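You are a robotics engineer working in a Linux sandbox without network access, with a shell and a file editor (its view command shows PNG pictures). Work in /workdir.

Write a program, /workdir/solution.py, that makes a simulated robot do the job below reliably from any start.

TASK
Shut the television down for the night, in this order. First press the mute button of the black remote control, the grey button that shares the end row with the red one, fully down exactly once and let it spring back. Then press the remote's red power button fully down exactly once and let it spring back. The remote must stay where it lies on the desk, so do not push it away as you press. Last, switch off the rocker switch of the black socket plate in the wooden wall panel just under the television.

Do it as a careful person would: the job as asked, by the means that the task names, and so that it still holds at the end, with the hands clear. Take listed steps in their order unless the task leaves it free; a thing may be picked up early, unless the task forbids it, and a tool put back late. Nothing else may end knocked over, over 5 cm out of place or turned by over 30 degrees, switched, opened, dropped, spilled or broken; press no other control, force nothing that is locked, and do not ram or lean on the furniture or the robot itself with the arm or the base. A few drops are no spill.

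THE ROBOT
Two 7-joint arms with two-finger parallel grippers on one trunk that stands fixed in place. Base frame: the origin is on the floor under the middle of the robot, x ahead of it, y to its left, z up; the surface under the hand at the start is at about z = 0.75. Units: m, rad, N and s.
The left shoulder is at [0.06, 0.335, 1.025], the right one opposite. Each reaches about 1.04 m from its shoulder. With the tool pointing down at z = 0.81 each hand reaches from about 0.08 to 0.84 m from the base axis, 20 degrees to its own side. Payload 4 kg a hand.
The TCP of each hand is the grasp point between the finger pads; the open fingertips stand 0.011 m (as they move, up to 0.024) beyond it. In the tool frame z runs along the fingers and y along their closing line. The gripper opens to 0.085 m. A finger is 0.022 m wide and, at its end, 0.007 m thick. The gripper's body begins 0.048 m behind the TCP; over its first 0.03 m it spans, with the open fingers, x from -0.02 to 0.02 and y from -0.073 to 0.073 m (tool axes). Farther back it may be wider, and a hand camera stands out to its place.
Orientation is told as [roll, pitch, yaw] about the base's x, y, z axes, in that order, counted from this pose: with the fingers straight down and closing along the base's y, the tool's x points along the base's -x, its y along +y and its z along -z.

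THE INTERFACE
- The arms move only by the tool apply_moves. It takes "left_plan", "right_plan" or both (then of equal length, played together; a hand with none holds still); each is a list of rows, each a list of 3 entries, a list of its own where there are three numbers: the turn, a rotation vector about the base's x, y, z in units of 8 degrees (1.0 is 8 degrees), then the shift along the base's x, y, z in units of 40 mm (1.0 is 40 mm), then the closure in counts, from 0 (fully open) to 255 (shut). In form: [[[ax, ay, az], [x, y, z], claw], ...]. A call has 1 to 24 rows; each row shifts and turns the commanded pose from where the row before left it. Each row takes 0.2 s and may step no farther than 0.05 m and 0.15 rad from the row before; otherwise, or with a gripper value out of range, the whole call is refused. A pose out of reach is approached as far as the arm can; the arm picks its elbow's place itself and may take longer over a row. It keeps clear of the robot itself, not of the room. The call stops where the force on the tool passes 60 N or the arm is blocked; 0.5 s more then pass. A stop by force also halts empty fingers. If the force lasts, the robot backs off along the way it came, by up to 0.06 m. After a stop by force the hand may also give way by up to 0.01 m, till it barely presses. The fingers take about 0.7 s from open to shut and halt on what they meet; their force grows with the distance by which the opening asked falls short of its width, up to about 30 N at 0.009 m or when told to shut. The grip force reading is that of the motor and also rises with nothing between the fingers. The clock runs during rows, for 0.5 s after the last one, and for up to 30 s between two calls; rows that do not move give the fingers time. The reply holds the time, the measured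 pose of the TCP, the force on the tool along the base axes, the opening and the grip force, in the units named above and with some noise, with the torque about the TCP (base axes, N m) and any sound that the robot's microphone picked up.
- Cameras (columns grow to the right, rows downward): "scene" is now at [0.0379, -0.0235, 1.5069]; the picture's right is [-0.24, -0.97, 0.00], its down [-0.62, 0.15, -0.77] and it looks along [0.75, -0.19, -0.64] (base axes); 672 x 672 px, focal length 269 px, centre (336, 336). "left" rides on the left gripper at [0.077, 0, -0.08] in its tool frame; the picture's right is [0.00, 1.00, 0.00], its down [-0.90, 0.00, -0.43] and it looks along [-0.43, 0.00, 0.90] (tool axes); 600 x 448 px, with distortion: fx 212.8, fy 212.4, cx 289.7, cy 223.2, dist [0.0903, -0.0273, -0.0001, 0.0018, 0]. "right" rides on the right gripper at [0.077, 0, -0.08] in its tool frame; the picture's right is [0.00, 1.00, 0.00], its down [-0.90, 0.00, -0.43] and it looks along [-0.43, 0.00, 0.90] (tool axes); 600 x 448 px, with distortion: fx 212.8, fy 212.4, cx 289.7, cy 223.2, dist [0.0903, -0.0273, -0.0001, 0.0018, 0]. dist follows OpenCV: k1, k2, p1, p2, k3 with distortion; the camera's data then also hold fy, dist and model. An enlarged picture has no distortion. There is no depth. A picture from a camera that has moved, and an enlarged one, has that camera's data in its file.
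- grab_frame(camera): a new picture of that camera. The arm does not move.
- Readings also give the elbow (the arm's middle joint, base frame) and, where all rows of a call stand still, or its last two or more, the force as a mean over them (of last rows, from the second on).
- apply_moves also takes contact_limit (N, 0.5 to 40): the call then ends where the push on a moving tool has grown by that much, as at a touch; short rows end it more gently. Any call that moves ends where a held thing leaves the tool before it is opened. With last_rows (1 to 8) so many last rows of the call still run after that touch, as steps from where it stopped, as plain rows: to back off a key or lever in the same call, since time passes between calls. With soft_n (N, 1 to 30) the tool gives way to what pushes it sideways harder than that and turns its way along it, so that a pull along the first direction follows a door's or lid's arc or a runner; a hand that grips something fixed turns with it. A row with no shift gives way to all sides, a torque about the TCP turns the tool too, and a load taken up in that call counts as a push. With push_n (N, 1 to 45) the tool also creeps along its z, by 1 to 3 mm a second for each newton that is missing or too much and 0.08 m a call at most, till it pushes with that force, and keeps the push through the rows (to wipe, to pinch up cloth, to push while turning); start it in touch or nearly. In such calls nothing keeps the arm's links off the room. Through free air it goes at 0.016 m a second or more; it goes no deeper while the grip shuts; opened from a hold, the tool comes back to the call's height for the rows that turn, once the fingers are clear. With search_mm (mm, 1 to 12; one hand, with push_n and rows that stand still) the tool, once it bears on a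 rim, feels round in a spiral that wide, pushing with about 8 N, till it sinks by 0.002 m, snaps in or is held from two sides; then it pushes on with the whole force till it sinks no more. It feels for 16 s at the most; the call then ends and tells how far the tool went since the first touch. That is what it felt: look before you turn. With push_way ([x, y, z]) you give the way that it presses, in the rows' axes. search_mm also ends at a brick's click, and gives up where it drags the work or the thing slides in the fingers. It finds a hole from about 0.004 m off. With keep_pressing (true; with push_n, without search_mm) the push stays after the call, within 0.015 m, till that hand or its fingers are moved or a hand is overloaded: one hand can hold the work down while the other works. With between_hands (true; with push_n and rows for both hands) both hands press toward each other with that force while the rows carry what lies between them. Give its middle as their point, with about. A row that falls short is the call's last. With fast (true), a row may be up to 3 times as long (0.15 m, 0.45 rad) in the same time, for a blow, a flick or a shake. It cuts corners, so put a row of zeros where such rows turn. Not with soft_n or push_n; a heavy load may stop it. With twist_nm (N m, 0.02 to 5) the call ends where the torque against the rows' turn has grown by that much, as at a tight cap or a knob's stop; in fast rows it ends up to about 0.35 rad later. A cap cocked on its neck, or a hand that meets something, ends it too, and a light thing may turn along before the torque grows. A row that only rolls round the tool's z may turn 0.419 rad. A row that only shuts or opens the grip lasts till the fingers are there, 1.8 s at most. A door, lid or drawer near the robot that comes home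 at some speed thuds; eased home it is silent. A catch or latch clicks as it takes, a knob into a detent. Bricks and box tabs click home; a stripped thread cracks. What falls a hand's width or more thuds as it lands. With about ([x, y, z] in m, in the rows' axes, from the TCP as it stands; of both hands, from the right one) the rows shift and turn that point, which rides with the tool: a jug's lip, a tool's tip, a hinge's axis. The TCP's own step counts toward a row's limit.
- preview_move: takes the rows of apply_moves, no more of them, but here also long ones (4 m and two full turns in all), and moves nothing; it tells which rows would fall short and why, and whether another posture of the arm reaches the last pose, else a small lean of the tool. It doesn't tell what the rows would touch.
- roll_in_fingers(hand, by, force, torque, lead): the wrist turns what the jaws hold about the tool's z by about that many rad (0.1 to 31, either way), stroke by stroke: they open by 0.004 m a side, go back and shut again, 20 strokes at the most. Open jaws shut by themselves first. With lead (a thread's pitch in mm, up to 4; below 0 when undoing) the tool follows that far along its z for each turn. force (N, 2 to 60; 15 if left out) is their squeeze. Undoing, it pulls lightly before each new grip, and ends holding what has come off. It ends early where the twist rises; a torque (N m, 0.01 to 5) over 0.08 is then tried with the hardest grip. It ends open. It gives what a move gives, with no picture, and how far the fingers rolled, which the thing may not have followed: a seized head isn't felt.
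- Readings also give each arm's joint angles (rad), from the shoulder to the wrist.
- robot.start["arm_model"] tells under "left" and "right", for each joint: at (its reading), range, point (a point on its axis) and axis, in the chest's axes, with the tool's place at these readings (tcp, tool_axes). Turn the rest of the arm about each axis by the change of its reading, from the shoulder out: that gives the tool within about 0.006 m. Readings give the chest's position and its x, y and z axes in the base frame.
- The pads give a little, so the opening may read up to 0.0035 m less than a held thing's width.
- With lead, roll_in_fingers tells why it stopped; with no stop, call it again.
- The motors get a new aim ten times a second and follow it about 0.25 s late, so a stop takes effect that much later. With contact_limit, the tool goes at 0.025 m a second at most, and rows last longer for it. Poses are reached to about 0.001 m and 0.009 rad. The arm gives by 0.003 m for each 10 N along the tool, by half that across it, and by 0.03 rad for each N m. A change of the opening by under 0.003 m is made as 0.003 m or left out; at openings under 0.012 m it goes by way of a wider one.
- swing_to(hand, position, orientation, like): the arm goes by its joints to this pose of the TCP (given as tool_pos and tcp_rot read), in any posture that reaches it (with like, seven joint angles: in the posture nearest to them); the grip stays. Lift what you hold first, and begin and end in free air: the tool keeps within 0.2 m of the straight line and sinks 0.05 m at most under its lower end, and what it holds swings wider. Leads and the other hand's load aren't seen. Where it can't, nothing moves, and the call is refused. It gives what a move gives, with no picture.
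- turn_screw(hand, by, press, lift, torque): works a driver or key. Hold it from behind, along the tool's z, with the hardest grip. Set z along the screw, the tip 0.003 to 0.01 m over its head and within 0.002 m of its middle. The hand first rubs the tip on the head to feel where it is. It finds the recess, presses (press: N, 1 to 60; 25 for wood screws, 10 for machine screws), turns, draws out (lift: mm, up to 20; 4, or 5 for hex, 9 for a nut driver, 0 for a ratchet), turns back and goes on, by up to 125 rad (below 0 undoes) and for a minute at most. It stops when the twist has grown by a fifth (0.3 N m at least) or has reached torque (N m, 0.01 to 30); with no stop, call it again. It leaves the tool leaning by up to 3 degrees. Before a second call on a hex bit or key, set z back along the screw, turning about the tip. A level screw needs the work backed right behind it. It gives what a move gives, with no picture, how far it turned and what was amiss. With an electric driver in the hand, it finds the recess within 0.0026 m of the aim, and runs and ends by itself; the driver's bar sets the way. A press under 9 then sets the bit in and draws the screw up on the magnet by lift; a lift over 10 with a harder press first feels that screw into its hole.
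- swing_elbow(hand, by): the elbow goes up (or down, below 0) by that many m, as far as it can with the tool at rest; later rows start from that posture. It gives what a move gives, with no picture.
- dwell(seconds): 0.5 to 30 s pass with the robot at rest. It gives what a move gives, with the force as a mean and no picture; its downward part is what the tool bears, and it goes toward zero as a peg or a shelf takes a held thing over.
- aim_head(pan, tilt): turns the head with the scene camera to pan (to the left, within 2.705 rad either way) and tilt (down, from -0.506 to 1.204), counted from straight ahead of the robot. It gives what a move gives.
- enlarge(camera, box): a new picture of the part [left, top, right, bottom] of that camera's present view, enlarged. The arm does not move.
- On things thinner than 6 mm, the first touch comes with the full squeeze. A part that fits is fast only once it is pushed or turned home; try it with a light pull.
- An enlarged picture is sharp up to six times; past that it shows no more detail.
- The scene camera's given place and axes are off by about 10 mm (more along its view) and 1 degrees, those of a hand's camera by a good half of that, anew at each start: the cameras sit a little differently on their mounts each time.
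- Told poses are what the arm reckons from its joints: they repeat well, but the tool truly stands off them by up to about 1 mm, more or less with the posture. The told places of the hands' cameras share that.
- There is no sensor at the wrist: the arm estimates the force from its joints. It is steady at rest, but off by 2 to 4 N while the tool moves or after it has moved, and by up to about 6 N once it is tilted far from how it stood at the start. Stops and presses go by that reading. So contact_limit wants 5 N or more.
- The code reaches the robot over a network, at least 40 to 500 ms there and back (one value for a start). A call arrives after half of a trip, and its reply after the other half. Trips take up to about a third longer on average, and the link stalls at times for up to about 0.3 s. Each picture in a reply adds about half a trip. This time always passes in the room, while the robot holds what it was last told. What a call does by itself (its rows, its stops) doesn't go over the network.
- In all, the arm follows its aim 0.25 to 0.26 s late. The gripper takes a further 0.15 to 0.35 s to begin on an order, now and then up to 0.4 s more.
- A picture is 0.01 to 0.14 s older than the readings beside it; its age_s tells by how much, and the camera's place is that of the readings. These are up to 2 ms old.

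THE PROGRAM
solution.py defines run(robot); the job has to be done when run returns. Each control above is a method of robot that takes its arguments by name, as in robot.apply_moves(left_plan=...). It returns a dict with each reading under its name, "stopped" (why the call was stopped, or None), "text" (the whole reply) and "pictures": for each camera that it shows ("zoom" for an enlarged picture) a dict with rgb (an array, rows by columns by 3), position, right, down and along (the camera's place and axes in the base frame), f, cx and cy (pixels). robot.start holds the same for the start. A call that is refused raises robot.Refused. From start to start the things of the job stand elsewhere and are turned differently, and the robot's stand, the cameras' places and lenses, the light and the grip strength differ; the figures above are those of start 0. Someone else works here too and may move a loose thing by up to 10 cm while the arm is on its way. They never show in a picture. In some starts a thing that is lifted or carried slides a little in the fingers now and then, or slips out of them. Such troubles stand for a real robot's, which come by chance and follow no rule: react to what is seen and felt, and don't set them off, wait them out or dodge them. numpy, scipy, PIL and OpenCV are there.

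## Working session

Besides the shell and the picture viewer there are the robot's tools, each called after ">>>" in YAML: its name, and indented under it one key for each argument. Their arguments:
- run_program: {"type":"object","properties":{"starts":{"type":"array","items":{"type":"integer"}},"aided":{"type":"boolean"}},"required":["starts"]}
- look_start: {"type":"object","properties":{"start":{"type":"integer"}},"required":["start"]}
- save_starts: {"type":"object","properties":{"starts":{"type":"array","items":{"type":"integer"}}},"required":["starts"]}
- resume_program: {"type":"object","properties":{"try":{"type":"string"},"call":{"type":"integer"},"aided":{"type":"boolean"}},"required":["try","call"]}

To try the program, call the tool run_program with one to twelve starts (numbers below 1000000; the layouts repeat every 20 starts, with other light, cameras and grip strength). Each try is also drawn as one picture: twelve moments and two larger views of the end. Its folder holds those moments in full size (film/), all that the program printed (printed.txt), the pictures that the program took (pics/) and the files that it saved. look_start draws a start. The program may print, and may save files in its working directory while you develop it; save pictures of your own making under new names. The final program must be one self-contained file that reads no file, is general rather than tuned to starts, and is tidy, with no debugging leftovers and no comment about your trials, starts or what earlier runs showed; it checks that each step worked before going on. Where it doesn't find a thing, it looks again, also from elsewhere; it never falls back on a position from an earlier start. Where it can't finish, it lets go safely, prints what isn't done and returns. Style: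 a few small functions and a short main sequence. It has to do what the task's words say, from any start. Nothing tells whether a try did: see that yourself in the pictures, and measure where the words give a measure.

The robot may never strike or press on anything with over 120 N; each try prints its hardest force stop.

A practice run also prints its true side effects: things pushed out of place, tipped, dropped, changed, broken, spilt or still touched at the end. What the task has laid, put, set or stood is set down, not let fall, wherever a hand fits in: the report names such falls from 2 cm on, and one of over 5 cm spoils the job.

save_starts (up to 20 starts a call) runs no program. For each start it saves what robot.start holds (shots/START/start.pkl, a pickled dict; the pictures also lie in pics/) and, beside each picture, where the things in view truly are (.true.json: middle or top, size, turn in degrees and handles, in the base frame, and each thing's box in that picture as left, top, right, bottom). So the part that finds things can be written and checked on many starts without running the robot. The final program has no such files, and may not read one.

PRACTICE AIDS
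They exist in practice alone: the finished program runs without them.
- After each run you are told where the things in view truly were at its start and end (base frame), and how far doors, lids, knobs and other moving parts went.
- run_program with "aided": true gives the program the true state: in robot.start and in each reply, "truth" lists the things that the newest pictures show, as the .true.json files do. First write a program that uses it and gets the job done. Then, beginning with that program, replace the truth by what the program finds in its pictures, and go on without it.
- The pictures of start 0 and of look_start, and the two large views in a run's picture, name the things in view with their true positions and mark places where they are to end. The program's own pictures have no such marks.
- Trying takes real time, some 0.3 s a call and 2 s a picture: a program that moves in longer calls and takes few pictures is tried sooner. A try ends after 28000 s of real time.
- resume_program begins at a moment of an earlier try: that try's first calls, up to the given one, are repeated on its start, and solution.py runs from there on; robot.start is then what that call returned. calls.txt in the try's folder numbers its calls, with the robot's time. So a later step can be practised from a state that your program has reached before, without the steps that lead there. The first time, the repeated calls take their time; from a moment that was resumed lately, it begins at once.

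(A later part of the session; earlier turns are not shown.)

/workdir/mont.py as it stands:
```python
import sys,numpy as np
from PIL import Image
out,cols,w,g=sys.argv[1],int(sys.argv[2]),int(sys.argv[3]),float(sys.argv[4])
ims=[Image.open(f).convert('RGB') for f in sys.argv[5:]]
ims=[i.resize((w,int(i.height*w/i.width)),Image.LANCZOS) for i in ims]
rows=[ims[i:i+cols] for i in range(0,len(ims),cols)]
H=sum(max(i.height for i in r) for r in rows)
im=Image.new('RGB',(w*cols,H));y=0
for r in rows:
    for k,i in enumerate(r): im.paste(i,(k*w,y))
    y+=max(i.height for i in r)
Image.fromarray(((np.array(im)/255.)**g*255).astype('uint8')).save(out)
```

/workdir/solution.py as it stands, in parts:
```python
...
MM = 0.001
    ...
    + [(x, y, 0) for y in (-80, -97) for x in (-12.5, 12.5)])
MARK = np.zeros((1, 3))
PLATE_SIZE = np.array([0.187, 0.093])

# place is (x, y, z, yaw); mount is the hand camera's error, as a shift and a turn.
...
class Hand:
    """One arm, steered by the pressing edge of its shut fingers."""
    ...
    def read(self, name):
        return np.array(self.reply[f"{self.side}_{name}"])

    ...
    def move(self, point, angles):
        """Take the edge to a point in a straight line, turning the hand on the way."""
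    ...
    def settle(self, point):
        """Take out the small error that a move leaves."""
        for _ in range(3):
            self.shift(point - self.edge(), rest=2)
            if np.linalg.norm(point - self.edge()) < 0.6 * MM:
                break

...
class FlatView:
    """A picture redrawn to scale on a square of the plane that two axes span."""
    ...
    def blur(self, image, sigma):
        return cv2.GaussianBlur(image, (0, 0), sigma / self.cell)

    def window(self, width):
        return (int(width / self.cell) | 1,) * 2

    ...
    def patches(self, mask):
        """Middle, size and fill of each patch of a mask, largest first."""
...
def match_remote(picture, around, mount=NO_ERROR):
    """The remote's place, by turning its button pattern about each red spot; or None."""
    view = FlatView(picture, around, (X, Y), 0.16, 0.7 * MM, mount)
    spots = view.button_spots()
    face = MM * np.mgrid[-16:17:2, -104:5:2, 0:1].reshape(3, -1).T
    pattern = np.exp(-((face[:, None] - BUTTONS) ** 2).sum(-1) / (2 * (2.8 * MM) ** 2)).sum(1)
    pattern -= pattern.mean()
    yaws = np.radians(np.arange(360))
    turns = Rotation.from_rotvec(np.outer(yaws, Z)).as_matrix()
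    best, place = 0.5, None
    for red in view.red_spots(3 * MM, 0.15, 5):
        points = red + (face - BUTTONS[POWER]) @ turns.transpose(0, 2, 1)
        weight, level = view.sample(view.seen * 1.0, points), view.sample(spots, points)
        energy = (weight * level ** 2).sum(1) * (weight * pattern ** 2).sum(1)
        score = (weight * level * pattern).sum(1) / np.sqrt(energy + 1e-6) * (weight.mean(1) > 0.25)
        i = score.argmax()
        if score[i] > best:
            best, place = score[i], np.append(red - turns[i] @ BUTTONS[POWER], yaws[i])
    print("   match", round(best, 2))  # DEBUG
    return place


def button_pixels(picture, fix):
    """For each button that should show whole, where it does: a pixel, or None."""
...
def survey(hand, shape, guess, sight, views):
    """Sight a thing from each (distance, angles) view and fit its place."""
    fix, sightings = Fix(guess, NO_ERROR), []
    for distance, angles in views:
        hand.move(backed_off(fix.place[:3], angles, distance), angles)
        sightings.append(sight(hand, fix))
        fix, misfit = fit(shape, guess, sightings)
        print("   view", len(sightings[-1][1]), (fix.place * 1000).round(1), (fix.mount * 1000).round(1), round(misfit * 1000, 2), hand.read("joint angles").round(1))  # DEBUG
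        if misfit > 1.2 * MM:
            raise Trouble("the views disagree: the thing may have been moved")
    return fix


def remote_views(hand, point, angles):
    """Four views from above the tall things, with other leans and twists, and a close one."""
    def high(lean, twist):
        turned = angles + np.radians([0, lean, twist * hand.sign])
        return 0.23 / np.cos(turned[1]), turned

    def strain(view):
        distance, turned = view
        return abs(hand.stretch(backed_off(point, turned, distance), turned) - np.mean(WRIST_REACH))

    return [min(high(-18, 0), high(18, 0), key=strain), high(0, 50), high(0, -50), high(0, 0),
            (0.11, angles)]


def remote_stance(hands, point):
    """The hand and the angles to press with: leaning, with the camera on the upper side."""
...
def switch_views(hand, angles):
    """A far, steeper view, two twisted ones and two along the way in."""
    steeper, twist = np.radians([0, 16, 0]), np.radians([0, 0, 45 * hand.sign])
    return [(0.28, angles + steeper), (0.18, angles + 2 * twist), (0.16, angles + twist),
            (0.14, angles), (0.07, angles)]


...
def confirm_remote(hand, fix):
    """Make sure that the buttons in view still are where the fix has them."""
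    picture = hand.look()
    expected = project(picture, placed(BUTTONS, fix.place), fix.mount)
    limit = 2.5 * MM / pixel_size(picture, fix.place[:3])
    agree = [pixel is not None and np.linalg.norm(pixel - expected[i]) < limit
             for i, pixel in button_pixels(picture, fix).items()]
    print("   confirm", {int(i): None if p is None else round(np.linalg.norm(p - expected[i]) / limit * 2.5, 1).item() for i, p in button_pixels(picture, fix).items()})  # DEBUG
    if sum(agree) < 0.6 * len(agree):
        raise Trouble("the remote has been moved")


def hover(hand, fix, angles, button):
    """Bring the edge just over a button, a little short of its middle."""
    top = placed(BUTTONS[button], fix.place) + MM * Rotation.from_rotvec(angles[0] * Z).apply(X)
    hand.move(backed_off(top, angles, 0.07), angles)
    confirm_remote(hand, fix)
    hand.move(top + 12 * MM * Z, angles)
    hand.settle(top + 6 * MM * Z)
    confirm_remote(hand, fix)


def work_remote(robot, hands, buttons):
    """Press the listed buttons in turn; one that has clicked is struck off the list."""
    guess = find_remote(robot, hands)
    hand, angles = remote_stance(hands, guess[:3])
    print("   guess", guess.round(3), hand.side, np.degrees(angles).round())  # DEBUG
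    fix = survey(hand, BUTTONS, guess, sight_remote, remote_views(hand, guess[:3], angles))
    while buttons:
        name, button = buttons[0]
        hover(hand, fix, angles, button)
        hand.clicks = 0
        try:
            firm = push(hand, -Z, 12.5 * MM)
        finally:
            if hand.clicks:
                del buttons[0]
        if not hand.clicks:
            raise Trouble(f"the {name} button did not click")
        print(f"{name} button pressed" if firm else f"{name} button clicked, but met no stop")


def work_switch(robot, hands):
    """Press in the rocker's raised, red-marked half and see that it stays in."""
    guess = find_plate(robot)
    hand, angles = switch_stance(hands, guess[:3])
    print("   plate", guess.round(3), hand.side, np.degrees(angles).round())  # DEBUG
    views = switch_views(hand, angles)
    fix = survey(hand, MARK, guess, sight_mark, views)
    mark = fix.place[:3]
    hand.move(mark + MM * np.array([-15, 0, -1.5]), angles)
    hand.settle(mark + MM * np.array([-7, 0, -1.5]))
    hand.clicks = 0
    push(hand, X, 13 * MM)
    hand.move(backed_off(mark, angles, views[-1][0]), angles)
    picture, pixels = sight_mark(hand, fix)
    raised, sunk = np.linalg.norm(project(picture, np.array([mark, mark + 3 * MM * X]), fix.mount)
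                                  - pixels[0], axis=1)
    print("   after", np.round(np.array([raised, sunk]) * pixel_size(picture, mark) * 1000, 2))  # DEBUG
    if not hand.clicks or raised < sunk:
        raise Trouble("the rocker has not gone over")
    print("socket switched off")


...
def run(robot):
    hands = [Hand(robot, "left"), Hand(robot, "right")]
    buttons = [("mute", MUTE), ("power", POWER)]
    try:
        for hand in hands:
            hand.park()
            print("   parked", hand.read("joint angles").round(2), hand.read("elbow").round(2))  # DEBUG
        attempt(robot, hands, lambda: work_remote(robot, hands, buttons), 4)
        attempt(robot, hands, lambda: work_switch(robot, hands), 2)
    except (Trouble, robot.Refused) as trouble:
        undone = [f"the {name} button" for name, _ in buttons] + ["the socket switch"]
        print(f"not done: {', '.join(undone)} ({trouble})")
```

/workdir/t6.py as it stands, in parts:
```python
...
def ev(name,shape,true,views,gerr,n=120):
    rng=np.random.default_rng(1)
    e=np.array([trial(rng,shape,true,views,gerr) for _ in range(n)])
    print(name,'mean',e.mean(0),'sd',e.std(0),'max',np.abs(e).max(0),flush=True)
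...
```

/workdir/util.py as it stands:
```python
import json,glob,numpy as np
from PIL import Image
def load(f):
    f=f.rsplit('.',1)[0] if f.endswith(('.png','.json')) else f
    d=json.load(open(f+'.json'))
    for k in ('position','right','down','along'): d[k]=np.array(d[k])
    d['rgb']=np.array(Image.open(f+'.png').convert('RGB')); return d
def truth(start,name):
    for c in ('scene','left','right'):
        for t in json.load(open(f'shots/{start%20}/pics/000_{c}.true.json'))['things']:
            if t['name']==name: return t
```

```bash
cd /workdir && cat > t7.py <<'E'
from t6 import *
from multiprocessing import Pool
true=np.array([0.5,0,0.771,1.0])
def g(r): return np.append(r.normal(0,0.012,2),[0,r.normal(0,0.02)])
h=lambda l,t,hd=0:(0.23/np.cos(np.radians(22+l)),(160+hd,22+l,t))
c=(0.11,(160,22,0))
sets={}
for L in (-18,18):
    sets[f'now{L}']=[h(L,0),h(0,50),h(0,-50),h(0,0),c]
    sets[f'I{L}']=[h(L,0),h(L,100),h(0,100),h(0,0),c]
    sets[f'J{L}']=[h(L,0),h(L,100),h(0,0),c]
    sets[f'K{L}']=[h(L,0),h(L,100),h(0,50,40),h(0,0),c]
    sets[f'L{L}']=[h(L,0),h(L,60,40),h(0,100),h(0,0),c]
    sets[f'M{L}']=[h(L,0),h(0,60,40),h(0,140,-40),h(0,0),c]
def f(k): ev(k,S.BUTTONS,true,sets[k],g,100)
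import os; print(os.cpu_count())
with Pool(4) as p: p.map(f,list(sets))
E
OMP_NUM_THREADS=1 python3 t7.py | sort
```

```text
2
I-18 mean [-0.    0.04  0.04  0.34] sd [0.46 0.35 1.48 0.09] max [1.63 1.03 3.99 0.66]
I18 mean [ 0.02  0.03 -0.03  0.38] sd [0.88 0.45 1.49 0.11] max [2.35 1.31 3.89 0.69]
J-18 mean [-0.01  0.02  0.05  0.26] sd [0.42 0.43 1.94 0.08] max [1.38 1.22 4.68 0.7 ]
J18 mean [-0.08  0.04  0.11  0.31] sd [1.73 0.55 2.23 0.11] max [4.76 1.55 5.96 0.87]
K-18 mean [-0.01  0.03  0.06  0.35] sd [0.44 0.32 1.44 0.1 ] max [1.72 0.82 3.43 0.69]
K18 mean [ 0.02  0.03 -0.02  0.4 ] sd [0.61 0.35 1.04 0.12] max [1.98 0.84 2.96 0.71]
L-18 mean [-0.    0.03  0.03  0.34] sd [0.43 0.34 1.43 0.09] max [1.52 0.96 3.95 0.66]
L18 mean [-0.02  0.04  0.05  0.38] sd [0.67 0.37 1.35 0.1 ] max [1.85 0.86 3.18 0.72]
M-18 mean [0.   0.03 0.05 0.36] sd [0.43 0.35 1.01 0.1 ] max [1.15 0.86 2.64 0.65]
M18 mean [-0.01  0.05  0.05  0.37] sd [0.51 0.4  1.14 0.11] max [1.5  1.13 2.81 0.71]
now-18 mean [-0.03  0.03  0.06  0.43] sd [0.69 0.47 1.8  0.15] max [1.72 1.42 4.24 0.88]
now18 mean [ 0.06  0.   -0.15  0.44] sd [0.97 0.53 2.08 0.15] max [2.38 1.6  5.61 0.89]
```

```bash
cd /workdir && python3 - <<'E'
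s=open('solution.py').read()
def rep(a,b):
    global s
    assert s.count(a)==1,(s.count(a),a)
    s=s.replace(a,b)
rep('''    """Four views from above the tall things, with other leans and twists, and a close one."""
    def high(lean, twist):
        turned = angles + np.radians([0, lean, twist * hand.sign])
''','''    """Four views from above the tall things, each turned another way, and a close one."""
    def high(heading, lean, twist):
        turned = angles + np.radians([heading * hand.sign, lean, twist * hand.sign])
''')
rep('''    def strain(view):
        distance, turned = view
''','''    def strain(lean):
        distance, turned = high(0, lean, 0)
''')
rep('''    return [min(high(-18, 0), high(18, 0), key=strain), high(0, 50), high(0, -50), high(0, 0),
            (0.11, angles)]
''','''    lean = min(-18, 18, key=strain)
    return [high(0, lean, 0), high(0, lean, 100), high(35, 0, 50), high(0, 0, 0), (0.11, angles)]
''')
rep('''    """A far, steeper view, two twisted ones and two along the way in."""
    steeper, twist = np.radians([0, 16, 0]), np.radians([0, 0, 45 * hand.sign])
    return [(0.28, angles + steeper), (0.18, angles + 2 * twist), (0.16, angles + twist),
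            (0.14, angles), (0.07, angles)]
''','''    """A far, steeper view, three from the side or twisted, and one on the way in."""
    aside, steeper, twist = np.diag(np.radians([30 * hand.sign, 16, 90 * hand.sign]))
    return [(0.28, angles + steeper), (0.18, angles + aside + twist), (0.15, angles + twist),
            (0.12, angles + aside), (0.07, angles)]
''')
rep('''        hover(hand, fix, angles, button)
        hand.clicks = 0
        try:
''','''        hand.clicks = 0
        try:
            hover(hand, fix, angles, button)
''')
rep('''    hand.move(mark + MM * np.array([-15, 0, -1.5]), angles)
    hand.settle(mark + MM * np.array([-7, 0, -1.5]))
    hand.clicks = 0
''','''    hand.clicks = 0
    hand.move(mark - 15 * MM * X - 2 * MM * Z, angles)
    hand.settle(mark - 7 * MM * X - 2 * MM * Z)
''')
rep("np.array([mark, mark + 3 * MM * X])","np.array([mark, mark + MARK_TRAVEL])")
rep("MARK = np.zeros((1, 3))\n","MARK = np.zeros((1, 3))\nMARK_TRAVEL = MM * np.array([3, 0, 1])\n")
# leaner debug output
rep('''        print("   view", len(sightings[-1][1]), (fix.place * 1000).round(1), (fix.mount * 1000).round(1), round(misfit * 1000, 2), hand.read("joint angles").round(1))  # DEBUG
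''','''        print("   view", len(sightings[-1][1]), (fix.place * 1000).round(1), round(misfit * 1000, 2), hand.read("joint angles").round(1)[[0, 3, 5, 6]])  # DEBUG
''')
rep('''    print("   confirm", {int(i): None if p is None else round(np.linalg.norm(p - expected[i]) / limit * 2.5, 1).item() for i, p in button_pixels(picture, fix).items()})  # DEBUG
''','''    print("   confirm", sum(agree), len(agree), max([0] + [round(np.linalg.norm(p - expected[i]) / limit * 2.5, 1) for i, p in button_pixels(picture, fix).items() if p is not None]))  # DEBUG
''')
rep('''            print("   parked", hand.read("joint angles").round(2), hand.read("elbow").round(2))  # DEBUG
''','')
rep('''    print("   match", round(best, 2))  # DEBUG
''','''    if best < 0.7: print("   match", round(best, 2))  # DEBUG
''')
open('solution.py','w').write(s)
E
cat > t8.py <<'E'
import pickle, numpy as np, solution as S
class Rb: start=pickle.load(open('shots/0/start.pkl','rb'))
hands=[S.Hand(Rb,'left'),S.Hand(Rb,'right')]
for x in np.arange(0.85,0.1,-0.05):
    row=[]
    for y in np.arange(0.4,-0.41,-0.1):
        p=np.array([x,y,0.771])
        try:
            h,a=S.remote_stance(hands,p); ah=p-h.shoulder
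            row.append(f"{h.side[0]}{abs(np.degrees(a[0]-np.arctan2(ah[1],ah[0]))):3.0f}/{np.degrees(a[1]):.0f}")
        except S.Trouble: row.append('   --  ')
    print(round(x,2),*row,sep='\t')
E
python3 t8.py
```

```text
0.85	l180/22	l180/22	l180/22	l180/28	l180/34	r180/28	r180/22	r180/22	r180/22
0.8	l180/22	l180/22	l180/22	l180/22	l180/28	r180/22	r180/22	r180/22	r180/22
0.75	l180/22	l180/22	l180/22	l180/22	l180/22	r180/22	r180/22	r180/22	r180/22
0.7	l180/22	l180/22	l180/22	l180/22	l180/22	r180/22	r180/22	r180/22	r180/22
0.65	l180/22	l180/22	l180/22	l180/22	l180/22	r180/22	r180/22	r180/22	r180/22
0.6	l180/22	l180/22	l180/22	l180/22	l180/22	r180/22	r180/22	r180/22	r180/22
0.55	l180/22	l180/22	l180/22	l180/22	l180/22	r180/22	r180/22	r180/22	r180/22
0.5	l180/22	l180/22	l180/22	l180/22	l180/22	r180/22	r180/22	r180/22	r180/22
0.45	l135/22	l135/22	l135/22	l180/22	l180/22	r180/22	r135/22	r135/22	r135/22
0.4	l 90/22	l 90/22	l 90/22	l135/22	l180/22	r135/22	r 90/22	r 90/22	r 90/22
0.35	l 90/22	r180/22	l 90/22	l 90/22	l180/22	r 90/22	r 90/22	l180/22	r 90/22
0.3	r180/22	r180/22	r180/22	l 90/22	l135/22	r 90/22	l180/22	l180/22	l180/22
0.25	r180/22	r180/22	r180/22	l 90/22	l135/22	r 90/22	l180/22	l180/22	l180/22
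0.2	r180/22	r180/22	r180/22	r180/22	l 90/22	l180/22	l180/22	l180/22	l180/22
0.15	r180/22	r180/22	r180/22	r180/22	l 90/22	l180/22	l180/22	l180/22	l180/22
```

>>> run_program:
  starts: [23,24,25,26,27,28]

```text
start 23: the program ran to its end; ended at 117 s after 69 calls; force stops 0; side effects: none; picture: runs/009_start23/film.png
truly, at the start (base frame, m): remote mute button middle [0.542, -0.033, 0.769], slid to -0.0 (shut 0.0, open 0.002); remote power button middle [0.566, -0.027, 0.769], slid to -0.0 (shut 0.0, open 0.002); spare socket switch middle [0.941, -0.153, 0.814], turned to 14.0 degrees (shut 0.0, open 14.0); television remote middle [0.539, 0.031, 0.759], turned -166.0 degrees; remote volume down button middle [0.543, 0.067, 0.769], slid to -0.0 (shut 0.0, open 0.002); remote channel down button middle [0.518, 0.061, 0.769], slid to -0.0 (shut 0.0, open 0.002); remote volume up button middle [0.547, 0.05, 0.769], slid to -0.0 (shut 0.0, open 0.002); remote channel up button middle [0.522, 0.044, 0.769], slid to -0.0 (shut 0.0, open 0.002); remote number zero button middle [0.54, 0.027, 0.769], slid to -0.0 (shut 0.0, open 0.002); spray bottle middle [0.615, 0.314, 0.853], turned -165.0 degrees; remote number seven button middle [0.555, 0.017, 0.769], slid to -0.0 (shut 0.0, open 0.002); remote number eight button middle [0.543, 0.014, 0.769], slid to -0.0 (shut 0.0, open 0.002); remote number nine button middle [0.531, 0.01, 0.769], slid to -0.0 (shut 0.0, open 0.002); remote number four button middle [0.559, 0.003, 0.769], slid to -0.0 (shut 0.0, open 0.002); remote number five button middle [0.546, 0.0, 0.769], slid to -0.0 (shut 0.0, open 0.002); remote number six button middle [0.534, -0.003, 0.769], slid to -0.0 (shut 0.0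, open 0.002)
truly, at the end (base frame, m): remote mute button middle [0.541, -0.033, 0.769], slid to -0.0 (shut 0.0, open 0.002); remote power button middle [0.565, -0.027, 0.769], slid to -0.0 (shut 0.0, open 0.002); spare socket switch middle [0.941, -0.153, 0.814], turned to -0.0 degrees (shut 0.0, open 14.0); television remote middle [0.538, 0.032, 0.759], turned -166.0 degrees; used tea bag middle [0.445, -0.525, 0.759]; tea bag dish middle [0.445, -0.525, 0.758], turned -90.0 degrees; coaster middle [0.33, -0.32, 0.753], turned -78.0 degrees; teaspoon middle [0.455, -0.35, 0.757], turned 98.0 degrees; tea caddy lid middle [0.587, -0.515, 0.791], turned to -0.0 degrees (shut 0.0, open 100.0); teaspoon middle [0.5, -0.345, 0.757], turned 94.0 degrees; tea caddy middle [0.59, -0.515, 0.768], turned -90.0 degrees
truly, parts that move: remote mute button slides from 0 (shut) to 2 (open) mm: -0 at the start, -0 to 2 on the way, -0 at the end; remote power button slides from 0 (shut) to 2 (open) mm: -0 at the start, -0 to 2 on the way, -0 at the end; spare socket switch turns from 0 (shut) to 14 (open) degrees: 14 at the start, -0 to 14 on the way, -0 at the end; remote volume down button slides from 0 (shut) to 2 (open) mm: -0 at the start, -0 to -0 on the way, -0 at the end; remote channel down button slides from 0 (shut) to 2 (open) mm: -0 at the start, -0 to -0 on the way, -0 at the end; remote volume up button slides from 0 (shut) to 2 (open) mm: -0 at the start, -0 to -0 on the way, -0 at the end; remote channel up button slides from 0 (shut) to 2 (open) mm: -0 at the start, -0 to -0 on the way, -0 at the end; remote number zero button slides from 0 (shut) to 2 (open) mm: -0 at the start, -0 to -0 on the way, -0 at the end
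   guess [ 0.559 -0.024  0.771  3.403] right [-148.   22.    0.]
   match 0.5
   view 11 [ 556.5  -23.7  788.6 3389.9] 0.19 [ 0.2  1.   1.5 -0.3]
   view 16 [ 552.7  -30.3  790.4 3389.8] 0.21 [ 0.3  1.1  1.4 -1.9]
   view 15 [ 553.9  -29.8  771.2 3390.7] 0.23 [ 0.4  1.6  1.1 -2. ]
   view 16 [ 553.8  -29.6  771.2 3381.8] 0.23 [-0.2  1.8  0.8 -0.3]
   view 16 [ 553.8  -29.7  771.3 3380.5] 0.23 [ 0.1  1.8  0.5 -0.6]
   confirm 16 16 0.7
   confirm 12 12 1.1
   push 12.5 [ 0.2  0.  -9.3] [-1.7  2.1  5.8] 1 [540.9 -33.1 768.8]
mute button pressed
   confirm 14 14 1.1
   confirm 9 9 1.1
   push 12.5 [ 0.5 -0.1 -8. ] [ 3.  -3.   6.9] 1 [565.5 -27.  768.7]
power button pressed
   size [0.215 0.115]
   plate [ 0.855 -0.142  0.897  0.   ] right [  0. -50.   0.]
   view 1 [ 856.6 -153.2  898.7   -0. ] 0.0 [-0.2  1.2  1.3  2.2]
   view 1 [ 918.1 -144.2  854.2   -0. ] 0.01 [ 0.4  1.1  1.4 -0.1]
   view 1 [ 942.2 -154.5  819.7    0. ] 0.08 [ 0.   1.5  0.7 -0. ]
   view 1 [ 937.2 -152.5  827.1    0. ] 0.09 [0.4 0.8 1.2 1.5]
   view 1 [ 936.9 -152.5  827.3   -0. ] 0.11 [0.  1.3 0.6 1.6]
   push 13.0 [ 9.5 -0.2  1.1] [-12.1  -2.9   1.1] 1 [ 939.5 -152.6  826.1]
   after [1.59 0.22]
socket switched off

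start 24: the program ran to its end; ended at 72 s after 49 calls; force stops 0; side effects: none; picture: runs/009_start24/film.png
truly, at the start (base frame, m): remote mute button middle [0.48, 0.031, 0.769], slid to -0.0 (shut 0.0, open 0.002); remote power button middle [0.465, 0.051, 0.769], slid to -0.0 (shut 0.0, open 0.002); spare socket switch middle [0.941, -0.203, 0.814], turned to 14.0 degrees (shut 0.0, open 14.0); television remote middle [0.423, 0.001, 0.759], turned -51.0 degrees; remote number one button middle [0.451, 0.04, 0.769], slid to -0.0 (shut 0.0, open 0.002); remote number four button middle [0.441, 0.032, 0.769], slid to -0.0 (shut 0.0, open 0.002); mug middle [0.56, -0.195, 0.792], turned -125.0 degrees; remote number two button middle [0.459, 0.031, 0.769], slid to -0.0 (shut 0.0, open 0.002); mug middle [0.6, -0.335, 0.792], turned -140.0 degrees; remote number five button middle [0.448, 0.022, 0.769], slid to -0.0 (shut 0.0, open 0.002); remote number seven button middle [0.43, 0.023, 0.769], slid to -0.0 (shut 0.0, open 0.002); remote number three button middle [0.467, 0.021, 0.769], slid to -0.0 (shut 0.0, open 0.002); teaspoon middle [0.455, -0.4, 0.757], turned 98.0 degrees; teaspoon middle [0.5, -0.395, 0.757], turned 94.0 degrees; remote number eight button middle [0.437, 0.013, 0.769], slid to -0.0 (shut 0.0, open 0.002); remote number six button middle [0.456, 0.012, 0.769], slid to -0.0 (shut 0.0, open 0.002)
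truly, at the end (base frame, m): remote mute button middle [0.48, 0.032, 0.769], slid to -0.0 (shut 0.0, open 0.002); remote power button middle [0.464, 0.051, 0.769], slid to -0.0 (shut 0.0, open 0.002); spare socket switch middle [0.941, -0.203, 0.814], turned to 14.0 degrees (shut 0.0, open 14.0); television remote middle [0.422, 0.002, 0.759], turned -51.0 degrees; used tea bag middle [0.445, -0.575, 0.759]; coaster middle [0.33, -0.37, 0.753], turned -78.0 degrees; tea bag dish middle [0.445, -0.575, 0.758], turned -90.0 degrees; teaspoon middle [0.455, -0.4, 0.757], turned 98.0 degrees; teaspoon middle [0.5, -0.395, 0.757], turned 94.0 degrees; tea caddy lid middle [0.587, -0.565, 0.791], turned to -0.0 degrees (shut 0.0, open 100.0); tea caddy middle [0.59, -0.565, 0.768], turned -90.0 degrees
truly, parts that move: remote mute button slides from 0 (shut) to 2 (open) mm: -0 at the start, -0 to 2 on the way, -0 at the end; remote power button slides from 0 (shut) to 2 (open) mm: -0 at the start, -0 to 2 on the way, -0 at the end; spare socket switch turns from 0 (shut) to 14 (open) degrees: 14 at the start, 14 to 14 on the way, 14 at the end; remote number one button slides from 0 (shut) to 2 (open) mm: -0 at the start, -0 to -0 on the way, -0 at the end; remote number four button slides from 0 (shut) to 2 (open) mm: -0 at the start, -0 to -0 on the way, -0 at the end; remote number two button slides from 0 (shut) to 2 (open) mm: -0 at the start, -0 to -0 on the way, -0 at the end; remote number five button slides from 0 (shut) to 2 (open) mm: -0 at the start, -0 to -0 on the way, -0 at the end; remote number seven button slides from 0 (shut) to 2 (open) mm: -0 at the start, -0 to -0 on the way, -0 at the end
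   guess [0.487 0.044 0.771 5.411] left [146.  22.   0.]
   view 16 [ 477.3   36.2  771.1 5373.6] 0.19 [ 0.3  1.3  1.3 -0.1]
   view 16 [ 472.    39.9  772.3 5374.5] 0.19 [ 0.6  1.4  1.3 -1.7]
   view 15 [ 471.9   39.9  772.3 5378.1] 0.2 [ 0.9  1.8  1.  -2. ]
   view 16 [ 471.9   40.   772.  5375. ] 0.21 [ 0.5  2.   0.8 -0. ]
   view 16 [ 471.9   40.   771.9 5375.4] 0.21 [ 0.6  2.1  0.4 -0.1]
   confirm 11 11 0.7
   confirm 0 0 0
   push 12.5 [ 0.7 -0.5 -8.6] [-1.5  1.6  8.5] 1 [479.6  30.1 768.9]
mute button pressed
   confirm 15 15 0.7
   confirm 7 7 0.7
   push 12.5 [ 0.6 -0.6 -9.3] [-1.8 -0.8  6.2] 1 [464.   49.8 768.9]
power button pressed
trying again: the socket plate was not found
not done: the socket switch (the socket plate was not found)

start 25: the program ran to its end; ended at 78 s after 54 calls; force stops 0; side effects: none; picture: runs/009_start25/film.png
truly, at the start (base frame, m): remote mute button middle [0.396, 0.182, 0.769], slid to -0.0 (shut 0.0, open 0.002); remote power button middle [0.389, 0.206, 0.769], slid to -0.0 (shut 0.0, open 0.002); spare socket switch middle [0.941, -0.103, 0.814], turned to 14.0 degrees (shut 0.0, open 14.0); television remote middle [0.331, 0.177, 0.759], turned -75.0 degrees; spray bottle middle [0.615, 0.364, 0.853], turned -165.0 degrees; mug middle [0.56, -0.095, 0.792], turned -125.0 degrees; mug middle [0.6, -0.235, 0.792], turned -140.0 degrees; tray middle [0.66, 0.433, 0.759], turned -93.0 degrees; teaspoon middle [0.5, -0.295, 0.757], turned 94.0 degrees; red cloth middle [0.632, 0.469, 0.761], its own corners [[0.575, 0.414, 0.756], [0.559, 0.426, 0.757], [0.694, 0.429, 0.759], [0.708, 0.436, 0.756]], 43% lying open; remote number one button middle [0.373, 0.201, 0.769], slid to -0.0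 (shut 0.0, open 0.002); teaspoon middle [0.455, -0.3, 0.757], turned 98.0 degrees; remote number two button middle [0.376, 0.189, 0.769], slid to -0.0 (shut 0.0, open 0.002); remote number three button middle [0.38, 0.177, 0.769], slid to -0.0 (shut 0.0, open 0.002); remote number four button middle [0.359, 0.197, 0.769], slid to -0.0 (shut 0.0, open 0.002); remote number five button middle [0.363, 0.185, 0.769], slid to -0.0 (shut 0.0, open 0.002)
truly, at the end (base frame, m): remote mute button middle [0.396, 0.182, 0.769], slid to -0.0 (shut 0.0, open 0.002); remote power button middle [0.389, 0.206, 0.769], slid to -0.0 (shut 0.0, open 0.002); spare socket switch middle [0.941, -0.103, 0.814], turned to 14.0 degrees (shut 0.0, open 14.0); television remote middle [0.332, 0.177, 0.759], turned -74.0 degrees; used tea bag middle [0.445, -0.475, 0.759]; tea bag dish middle [0.445, -0.475, 0.758], turned -90.0 degrees; tea caddy lid middle [0.587, -0.465, 0.791], turned to -0.0 degrees (shut 0.0, open 100.0); coaster middle [0.33, -0.27, 0.753], turned -78.0 degrees; teaspoon middle [0.455, -0.3, 0.757], turned 98.0 degrees; tea caddy middle [0.59, -0.465, 0.768], turned -90.0 degrees; spray bottle middle [0.615, 0.364, 0.853], turned -165.0 degrees; remote number one button middle [0.373, 0.201, 0.769], slid to -0.0 (shut 0.0, open 0.002); remote number four button middle [0.36, 0.197, 0.769], slid to -0.0 (shut 0.0, open 0.002); teaspoon middle [0.5, -0.295, 0.757], turned 94.0 degrees; remote number seven button middle [0.346, 0.194, 0.769], slid to -0.0 (shut 0.0, open 0.002)
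truly, parts that move: remote mute button slides from 0 (shut) to 2 (open) mm: -0 at the start, -0 to 2 on the way, -0 at the end; remote power button slides from 0 (shut) to 2 (open) mm: -0 at the start, -0 to 2 on the way, -0 at the end; spare socket switch turns from 0 (shut) to 14 (open) degrees: 14 at the start, 14 to 14 on the way, 14 at the end; remote number one button slides from 0 (shut) to 2 (open) mm: -0 at the start, -0 to -0 on the way, -0 at the end; remote number two button slides from 0 (shut) to 2 (open) mm: -0 at the start, -0 to -0 on the way, -0 at the end; remote number three button slides from 0 (shut) to 2 (open) mm: -0 at the start, -0 to -0 on the way, -0 at the end; remote number four button slides from 0 (shut) to 2 (open) mm: -0 at the start, -0 to -0 on the way, -0 at the end; remote number five button slides from 0 (shut) to 2 (open) mm: -0 at the start, -0 to -0 on the way, -0 at the end
   guess [0.402 0.205 0.771 4.992] left [69. 22.  0.]
   view 16 [ 398.8  189.1  762.1 4988.3] 0.22 [-0.4  1.7  1.2  1.5]
   view 16 [ 392.2  193.4  763.7 4989. ] 0.22 [-0.1  1.7  1.2 -0.2]
   view 16 [ 392.3  193.9  772.5 4992.4] 0.21 [-0.6  2.   1.1  0.9]
   view 16 [ 392.1  194.1  772.9 4982.1] 0.22 [-0.6  1.6  1.4  2. ]
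   view 16 [ 392.1  194.4  773.4 4964. ] 0.24 [-0.5  1.9  0.9  1.9]
   confirm 14 14 1.2
   confirm 11 11 0.9
   push 12.5 [ -0.4  -0.1 -10.3] [-1.4  0.6  5.3] 1 [395.6 182.8 768.6]
   push 14.5 [ -0.4  -0.2 -10.5] [-2.2  0.9 10.8] 1 [395.6 182.7 768.4]
mute button pressed
   confirm 16 16 0.7
   confirm 12 12 0.7
   push 12.5 [  0.2   0.6 -10.6] [-0.4  2.2  6.3] 1 [389.2 207.6 768.6]
   push 14.5 [  0.3   0.6 -10.8] [-1.2  2.3 11.8] 1 [389.3 207.6 768.4]
power button pressed
trying again: the socket plate was not found
not done: the socket switch (the socket plate was not found)

start 26: the program ran to its end; ended at 125 s after 63 calls; force stops 0; side effects: none; picture: runs/009_start26/film.png
truly, at the start (base frame, m): spare socket switch middle [0.941, -0.103, 0.814], turned to 14.0 degrees (shut 0.0, open 14.0); television remote middle [0.325, 0.112, 0.759], turned 49.0 degrees; spray bottle middle [0.615, 0.364, 0.853], turned -165.0 degrees; mug middle [0.56, -0.095, 0.792], turned -125.0 degrees; mug middle [0.6, -0.235, 0.792], turned -140.0 degrees; teaspoon middle [0.5, -0.295, 0.757], turned 94.0 degrees; teaspoon middle [0.455, -0.3, 0.757], turned 98.0 degrees; remote channel down button middle [0.359, 0.099, 0.769], slid to -0.0 (shut 0.0, open 0.002); remote channel up button middle [0.346, 0.11, 0.769], slid to -0.0 (shut 0.0, open 0.002); remote number nine button middle [0.319, 0.133, 0.769], slid to -0.0 (shut 0.0, open 0.002); tray middle [0.66, 0.433, 0.759], turned -93.0 degrees; remote number six button middle [0.309, 0.142, 0.769], slid to -0.0 (shut 0.0, open 0.002); remote number zero button middle [0.322, 0.115, 0.769], slid to -0.0 (shut 0.0, open 0.002); remote volume down button middle [0.342, 0.08, 0.769],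 slid to -0.0 (shut 0.0, open 0.002); remote number eight button middle [0.311, 0.124, 0.769], slid to -0.0 (shut 0.0, open 0.002); remote volume up button middle [0.329, 0.091, 0.769], slid to -0.0 (shut 0.0, open 0.002)
truly, at the end (base frame, m): spare socket switch middle [0.941, -0.103, 0.814], turned to 14.0 degrees (shut 0.0, open 14.0); television remote middle [0.325, 0.111, 0.759], turned 49.0 degrees; used tea bag middle [0.445, -0.475, 0.759]; tea bag dish middle [0.445, -0.475, 0.758], turned -90.0 degrees; tea caddy lid middle [0.587, -0.465, 0.791], turned to -0.0 degrees (shut 0.0, open 100.0); coaster middle [0.33, -0.27, 0.753], turned -78.0 degrees; teaspoon middle [0.455, -0.3, 0.757], turned 98.0 degrees; tea caddy middle [0.59, -0.465, 0.768], turned -90.0 degrees; spray bottle middle [0.615, 0.364, 0.853], turned -165.0 degrees; teaspoon middle [0.5, -0.295, 0.757], turned 94.0 degrees
truly, parts that move: spare socket switch turns from 0 (shut) to 14 (open) degrees: 14 at the start, 14 to 14 on the way, 14 at the end; remote channel down button slides from 0 (shut) to 2 (open) mm: -0 at the start, -0 to -0 on the way, -0 at the end; remote channel up button slides from 0 (shut) to 2 (open) mm: -0 at the start, -0 to -0 on the way, -0 at the end; remote number nine button slides from 0 (shut) to 2 (open) mm: -0 at the start, -0 to -0 on the way, -0 at the end; remote number six button slides from 0 (shut) to 2 (open) mm: -0 at the start, -0 to -0 on the way, -0 at the end; remote number zero button slides from 0 (shut) to 2 (open) mm: -0 at the start, -0 to -0 on the way, -0 at the end; remote volume down button slides from 0 (shut) to 2 (open) mm: -0 at the start, -0 to -0 on the way, -0 at the end; remote number eight button slides from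 0 (shut) to 2 (open) mm: -0 at the start, -0 to -0 on the way, -0 at the end
   guess [0.303 0.158 0.771 0.855] left [54. 22.  0.]
   view 16 [283.8 160.9 779.2 859.4] 0.16 [-0.8  1.4  1.6  2.1]
   view 16 [281.  161.9 784.  850.1] 0.33 [-0.6  1.5  1.7  0.6]
   view 16 [275.2 153.9 772.  851. ] 0.36 [-0.8  2.1  1.3  1.1]
   view 16 [275.1 153.3 771.5 852.2] 0.41 [-0.6  1.8  1.4  2.1]
   view 16 [275.1 153.3 771.3 854.7] 0.46 [-0.4  2.2  0.8  2. ]
   confirm 16 16 0.8
   confirm 13 13 1.6
   push 12.5 [ 0.4  0.1 -8.8] [ 0.4 -0.3 14.2] 1 [284.1 163.5 768.4]
mute button pressed
   confirm 13 13 0.5
   confirm 6 6 1.2
   push 12.5 [-0.2 -0.1 -8.8] [-1.5  0.3 12.3] 1 [266.9 144.8 768.3]
power button pressed
   size [0.208 0.123]
   plate [ 0.803 -0.089  0.949  0.   ] right [  0. -50.   0.]
   view 1 [805.2 -96.4 951.3  -0. ] 0.0 [0.1 1.1 1.3 2.3]
trying again: the rocker's red mark does not show
   size [0.208 0.123]
   plate [ 0.803 -0.089  0.949  0.   ] right [  0. -50.   0.]
   view 1 [804.9 -96.6 951.1   0. ] 0.0 [0.1 1.1 1.3 2.3]
not done: the socket switch (the rocker's red mark does not show)

start 27: the program ran to its end; ended at 99 s after 72 calls; force stops 0; side effects: none; picture: runs/009_start27/film.png
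truly, at the start (base frame, m): remote mute button middle [0.326, 0.009, 0.769], slid to -0.0 (shut 0.0, open 0.002); remote power button middle [0.301, 0.012, 0.769], slid to -0.0 (shut 0.0, open 0.002); spare socket switch middle [0.991, -0.153, 0.814], turned to 14.0 degrees (shut 0.0, open 14.0); television remote middle [0.307, -0.053, 0.759], turned -6.0 degrees; teaspoon middle [0.505, -0.35, 0.757], turned 98.0 degrees; teaspoon middle [0.55, -0.345, 0.757], turned 94.0 degrees; mug middle [0.65, -0.285, 0.792], turned -140.0 degrees; coaster middle [0.38, -0.32, 0.753], turned -78.0 degrees; tea caddy lid middle [0.637, -0.515, 0.791], turned to -0.0 degrees (shut 0.0, open 100.0); used tea bag middle [0.495, -0.525, 0.759]; tea bag dish middle [0.495, -0.525, 0.758], turned -90.0 degrees; mug middle [0.61, -0.145, 0.792], turned -125.0 degrees; tea caddy middle [0.64, -0.515, 0.768], turned -90.0 degrees; instant coffee pot middle [0.775, -0.355, 0.771], turned -90.0 degrees; sugar pot middle [0.775, -0.245, 0.771], turned -90.0 degrees; remote number three button middle [0.324, -0.008, 0.769], slid to -0.0 (shut 0.0, open 0.002)
truly, at the end (base frame, m): remote mute button middle [0.326, 0.009, 0.769], slid to -0.0 (shut 0.0, open 0.002); spare socket switch middle [0.991, -0.153, 0.814], turned to -0.0 degrees (shut 0.0, open 14.0); television remote middle [0.307, -0.053, 0.759], turned -6.0 degrees; used tea bag middle [0.495, -0.525, 0.759]; tea bag dish middle [0.495, -0.525, 0.758], turned -90.0 degrees; coaster middle [0.38, -0.32, 0.753], turned -78.0 degrees; teaspoon middle [0.505, -0.35, 0.757], turned 98.0 degrees; tea caddy lid middle [0.637, -0.515, 0.791], turned to -0.0 degrees (shut 0.0, open 100.0); teaspoon middle [0.55, -0.345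, 0.757], turned 94.0 degrees
truly, parts that move: remote mute button slides from 0 (shut) to 2 (open) mm: -0 at the start, -0 to 2 on the way, -0 at the end; remote power button slides from 0 (shut) to 2 (open) mm: -0 at the start, -0 to 2 on the way, -0 at the end; spare socket switch turns from 0 (shut) to 14 (open) degrees: 14 at the start, -0 to 14 on the way, -0 at the end; tea caddy lid turns from 0 (shut) to 100 (open) degrees: -0 at the start, -0 to -0 on the way, -0 at the end; remote number three button slides from 0 (shut) to 2 (open) mm: -0 at the start, -0 to -0 on the way, -0 at the end; top pedestal drawer slides from 0 (shut) to 350 (open) mm: 0 at the start, 0 to 0 on the way, 0 at the end; remote number two button slides from 0 (shut) to 2 (open) mm: -0 at the start, -0 to -0 on the way, -0 at the end; remote number one button slides from 0 (shut) to 2 (open) mm: -0 at the start, -0 to -0 on the way, -0 at the end
   guess [0.315 0.024 0.771 6.196] left [84. 22.  0.]
   view 16 [3.1450e+02 5.4000e+00 7.8080e+02 6.1846e+03] 0.2 [0.  1.7 1.2 0.5]
   view 16 [ 313.4   11.4  782.4 6184.1] 0.24 [ 0.3  1.6  1.2 -1. ]
   view 16 [ 313.3   10.5  770.6 6183.7] 0.25 [ 0.   2.1  0.9 -0.2]
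   view 16 [ 313.3   10.5  771.5 6189.3] 0.27 [0.1 2.  1.1 1.5]
   view 16 [ 313.3   10.5  771.5 6188.3] 0.28 [0.3 2.2 0.6 1.5]
   confirm 16 16 1.4
   confirm 12 12 1.3
   push 12.5 [ 0.4 -0.3 -7.7] [-1.3  0.3 10.7] 1 [325.5  10.5 768.9]
mute button pressed
   confirm 16 16 1.0
   confirm 12 12 1.2
   push 12.5 [ 0.6 -0.1 -8.1] [-1.1  1.5 11.6] 1 [301.2  11.8 768.8]
power button pressed
   size [0.203 0.102]
   plate [ 0.958 -0.141  0.851  0.   ] right [  0. -50.   0.]
   view 1 [ 966.  -143.6  859.1    0. ] 0.0 [0.4 0.9 1.  2.8]
   view 1 [ 968.7 -142.   855.6    0. ] 0.0 [0.8 0.5 1.1 0.5]
   view 1 [ 988.3 -151.8  823.4    0. ] 0.47 [0.6 1.3 0.2 1.1]
   view 1 [ 987.7 -153.5  825.7   -0. ] 1.03 [0.6 0.4 1.  1.9]
   view 1 [ 986.8 -153.2  826.4   -0. ] 1.04 [0.3 1.  0.2 2.3]
   push 13.0 [ 9.3 -0.2 -0.3] [-11.9  -0.5   3.2] 1 [ 989.  -154.   823.6]
   after [1.73 0.31]
socket switched off

start 28: the program ran to its end; ended at 102 s after 70 calls; force stops 0; side effects: none; picture: runs/009_start28/film.png
truly, at the start (base frame, m): remote mute button middle [0.319, 0.112, 0.769], slid to -0.0 (shut 0.0, open 0.002); remote power button middle [0.307, 0.09, 0.769], slid to -0.0 (shut 0.0, open 0.002); spare socket switch middle [0.991, -0.153, 0.814], turned to 14.0 degrees (shut 0.0, open 14.0); television remote middle [0.369, 0.07, 0.759], turned 61.0 degrees; spray bottle middle [0.665, 0.314, 0.853], turned -165.0 degrees; teaspoon middle [0.505, -0.35, 0.757], turned 98.0 degrees; teaspoon middle [0.55, -0.345, 0.757], turned 94.0 degrees; remote channel down button middle [0.404, 0.065, 0.769], slid to -0.0 (shut 0.0, open 0.002); remote channel up button middle [0.389, 0.073, 0.769], slid to -0.0 (shut 0.0, open 0.002); mug middle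 [0.61, -0.145, 0.792], turned -125.0 degrees; remote number nine button middle [0.359, 0.09, 0.769], slid to -0.0 (shut 0.0, open 0.002); mug middle [0.65, -0.285, 0.792], turned -140.0 degrees; remote number six button middle [0.347, 0.097, 0.769], slid to -0.0 (shut 0.0, open 0.002); remote number zero button middle [0.365, 0.072, 0.769], slid to -0.0 (shut 0.0, open 0.002); coaster middle [0.38, -0.32, 0.753], turned -78.0 degrees; remote volume down button middle [0.392, 0.043, 0.769], slid to -0.0 (shut 0.0, open 0.002)
truly, at the end (base frame, m): spare socket switch middle [0.991, -0.153, 0.814], turned to -0.0 degrees (shut 0.0, open 14.0); television remote middle [0.369, 0.07, 0.759], turned 61.0 degrees; used tea bag middle [0.495, -0.525, 0.759]; tea bag dish middle [0.495, -0.525, 0.758], turned -90.0 degrees; coaster middle [0.38, -0.32, 0.753], turned -78.0 degrees; teaspoon middle [0.505, -0.35, 0.757], turned 98.0 degrees; tea caddy lid middle [0.637, -0.515, 0.791], turned to -0.0 degrees (shut 0.0, open 100.0); teaspoon middle [0.55, -0.345, 0.757], turned 94.0 degrees
truly, parts that move: remote mute button slides from 0 (shut) to 2 (open) mm: -0 at the start, -0 to 2 on the way, -0 at the end; remote power button slides from 0 (shut) to 2 (open) mm: -0 at the start, -0 to 2 on the way, -0 at the end; spare socket switch turns from 0 (shut) to 14 (open) degrees: 14 at the start, -0 to 14 on the way, -0 at the end; remote channel down button slides from 0 (shut) to 2 (open) mm: -0 at the start, -0 to -0 on the way, -0 at the end; remote channel up button slides from 0 (shut) to 2 (open) mm: -0 at the start, -0 to -0 on the way, -0 at the end; remote number nine button slides from 0 (shut) to 2 (open) mm: -0 at the start, -0 to -0 on the way,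 -0 at the end; remote number six button slides from 0 (shut) to 2 (open) mm: -0 at the start, -0 to -0 on the way, -0 at the end; remote number zero button slides from 0 (shut) to 2 (open) mm: -0 at the start, -0 to -0 on the way, -0 at the end
   guess [0.319 0.098 0.771 1.082] left [48. 22.  0.]
   view 16 [ 311.9   95.5  770.5 1065.7] 0.18 [0.  1.8 1.2 1.5]
   view 16 [ 313.3  100.4  771.9 1064.7] 0.21 [ 0.2  1.8  1.2 -0.1]
   view 16 [ 313.4  100.5  771.9 1058.3] 0.2 [-0.2  2.   1.2  0.9]
   view 16 [ 313.4  100.5  771.6 1054.9] 0.2 [-0.2  1.7  1.4  2.1]
   view 16 [ 313.4  100.5  772.1 1056.9] 0.25 [-0.1  2.   0.9  2. ]
   confirm 16 16 0.8
   confirm 9 9 0.9
   push 12.5 [-0.5  0.2 -9.7] [-1.1  1.4  8.8] 1 [319.5 112.9 768.9]
mute button pressed
   confirm 11 11 0.8
   confirm 1 1 1.1
   push 12.5 [ 0.   0.1 -8.6] [-2.1 -0.3 12.9] 1 [307.9  90.2 769. ]
power button pressed
   size [0.201 0.104]
   plate [ 0.941 -0.149  0.871  0.   ] right [  0. -50.   0.]
   view 1 [ 940.3 -148.7  870.8    0. ] 0.0 [-0.   0.9  1.2  2.4]
   view 1 [ 973.7 -145.4  847.    -0. ] 0.0 [0.5 0.7 1.3 0.1]
   view 1 [ 987.8 -152.   825.3    0. ] 0.11 [0.1 1.3 0.6 0.2]
   view 1 [ 986.7 -152.7  827.5    0. ] 0.45 [0.4 0.4 1.2 1.8]
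   view 1 [ 986.  -152.5  828.1    0. ] 0.44 [0.1 1.  0.5 1.9]
   push 13.0 [10.9  0.   0.3] [-9.6 -1.6  2. ] 1 [ 989.7 -152.1  826.3]
   push 15.0 [11.   0.1  0.4] [-16.8  -3.3   3.6] 1 [ 989.8 -152.   826.3]
   after [2.05 0.34]
socket switched off
```

```bash
cd /workdir && for s in 23 24 25 26 27; do ls runs/009_start$s/pics | grep png | tr '\n' ' '; echo; done
```

```text
000_left.png 000_right.png 000_scene.png 007_scene.png 008_zoom.png 011_right.png 012_zoom.png 014_right.png 016_zoom.png 019_right.png 020_zoom.png 022_right.png 023_zoom.png 026_right.png 027_zoom.png 029_right.png 036_right.png 041_right.png 047_right.png 055_scene.png 056_zoom.png 059_right.png 060_zoom.png 063_right.png 064_zoom.png 066_right.png 067_zoom.png 070_right.png 071_zoom.png 073_right.png 074_zoom.png 082_right.png 083_zoom.png 
000_left.png 000_right.png 000_scene.png 005_scene.png 006_zoom.png 008_left.png 009_zoom.png 012_left.png 013_zoom.png 016_left.png 017_zoom.png 019_left.png 020_zoom.png 023_left.png 024_zoom.png 026_left.png 031_left.png 036_left.png 040_left.png 048_scene.png 050_scene.png 052_scene.png 054_scene.png 056_scene.png 058_scene.png 
000_left.png 000_right.png 000_scene.png 008_scene.png 009_zoom.png 011_left.png 012_zoom.png 015_left.png 016_zoom.png 018_left.png 020_zoom.png 022_left.png 023_zoom.png 026_left.png 027_zoom.png 029_left.png 035_left.png 042_left.png 045_left.png 054_scene.png 056_scene.png 058_scene.png 060_scene.png 062_scene.png 064_scene.png 
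000_left.png 000_right.png 000_scene.png 007_scene.png 008_zoom.png 011_left.png 012_zoom.png 015_left.png 016_zoom.png 019_left.png 020_zoom.png 023_left.png 024_zoom.png 026_left.png 027_zoom.png 030_left.png 036_left.png 041_left.png 047_left.png 056_scene.png 057_zoom.png 060_right.png 061_zoom.png 064_right.png 065_zoom.png 070_scene.png 071_zoom.png 074_right.png 075_zoom.png 078_right.png 079_zoom.png 
000_left.png 000_right.png 000_scene.png 008_scene.png 009_zoom.png 011_left.png 012_zoom.png 015_left.png 016_zoom.png 018_left.png 019_zoom.png 022_left.png 023_zoom.png 025_left.png 026_zoom.png 028_left.png 034_left.png 039_left.png 045_left.png 053_scene.png 054_zoom.png 057_right.png 058_zoom.png 061_right.png 062_zoom.png 064_right.png 065_zoom.png 068_right.png 069_zoom.png 071_right.png 072_zoom.png 082_right.png 083_zoom.png 
```

```bash
cd /workdir && R=runs/009_start; python3 mont.py /tmp/m.png 3 440 0.6 ${R}24/pics/048_scene.png ${R}25/pics/054_scene.png ${R}26/pics/057_zoom.png ${R}26/pics/061_zoom.png ${R}26/pics/065_zoom.png ${R}23/pics/012_zoom.png
cat > t9.py <<'E'
import sys, numpy as np, cv2
from util import *
import solution as S
from solution import *
rows=[]
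for f in ['runs/009_start24/pics/048_scene','runs/009_start25/pics/054_scene','runs/009_start26/pics/056_scene']:
    picture=load(f); eye=picture['position']
    view = FlatView(picture, eye + X - 0.45 * Z, (Y, Z), 0.9, 4 * MM)
    red, _, blue = np.moveaxis(view.blur(view.rgb, 8 * MM), -1, 0)
    screen,(w,h),_=view.patches((blue > 1.3 * red + 5) & view.seen)[0]
    sill=screen-h/2*Z; print(sill,w,h)
    view = FlatView(picture, sill, (Y, Z), w/2, 3*MM)
    red = view.blur(view.rgb[..., 0], 3*MM)
    wall = cv2.morphologyEx(red, cv2.MORPH_CLOSE, np.ones((1, view.window(0.13)[1])))
    print([(p.round(2),s.round(2),round(f,2)) for p,s,f in view.patches(red<0.62*wall)])
    rows.append(cv2.resize(np.concatenate([np.rot90(red*3),np.rot90(wall*3),np.rot90((red<0.62*wall)*255)],1),(900,300))[100:])
cv2.imwrite('/tmp/n.png',np.clip(np.concatenate(rows),0,255).astype(np.uint8))
E
python3 t9.py
```

```text
[ 1.0467 -0.4519  0.8093] 0.044 0.044
[]
[ 1.0466 -0.32    0.785 ] 0.044 0.048
[]
[ 1.0467 -0.0979  0.9173] 0.8240000000000001 0.48
[(array([ 1.05, -0.11,  1.1 ]), array([0.79, 0.17]), np.float64(0.43)), (array([ 1.05, -0.11,  0.77]), array([0.21, 0.1 ]), np.float64(0.99)), (array([1.05, 0.07, 1.32]), array([0.48, 0.03]), np.float64(0.7)), (array([ 1.05, -0.33,  1.32]), array([0.17, 0.02]), np.float64(0.92)), (array([ 1.05, -0.42,  0.52]), array([0.1 , 0.04]), np.float64(0.78)), (array([1.05, 0.27, 1.19]), array([0.04, 0.05]), np.float64(0.73)), (array([1.05, 0.3 , 0.99]), array([0.04, 0.04]), np.float64(0.62)), (array([ 1.05, -0.3 ,  0.64]), array([0.03, 0.02]), np.float64(0.98)), (array([1.05, 0.27, 1.13]), array([0.03, 0.03]), np.float64(0.94)), (array([ 1.05, -0.21,  1.32]), array([0.05, 0.01]), np.float64(1.0)), (array([1.05, 0.3 , 1.06]), array([0.02, 0.03]), np.float64(1.0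)), (array([ 1.05, -0.44,  0.64]), array([0.02, 0.03]), np.float64(1.0)), (array([ 1.05, -0.37,  0.91]), array([0.02, 0.02]), np.float64(1.0)), (array([1.05, 0.25, 1.1 ]), array([0.02, 0.02]), np.float64(1.0))]
```

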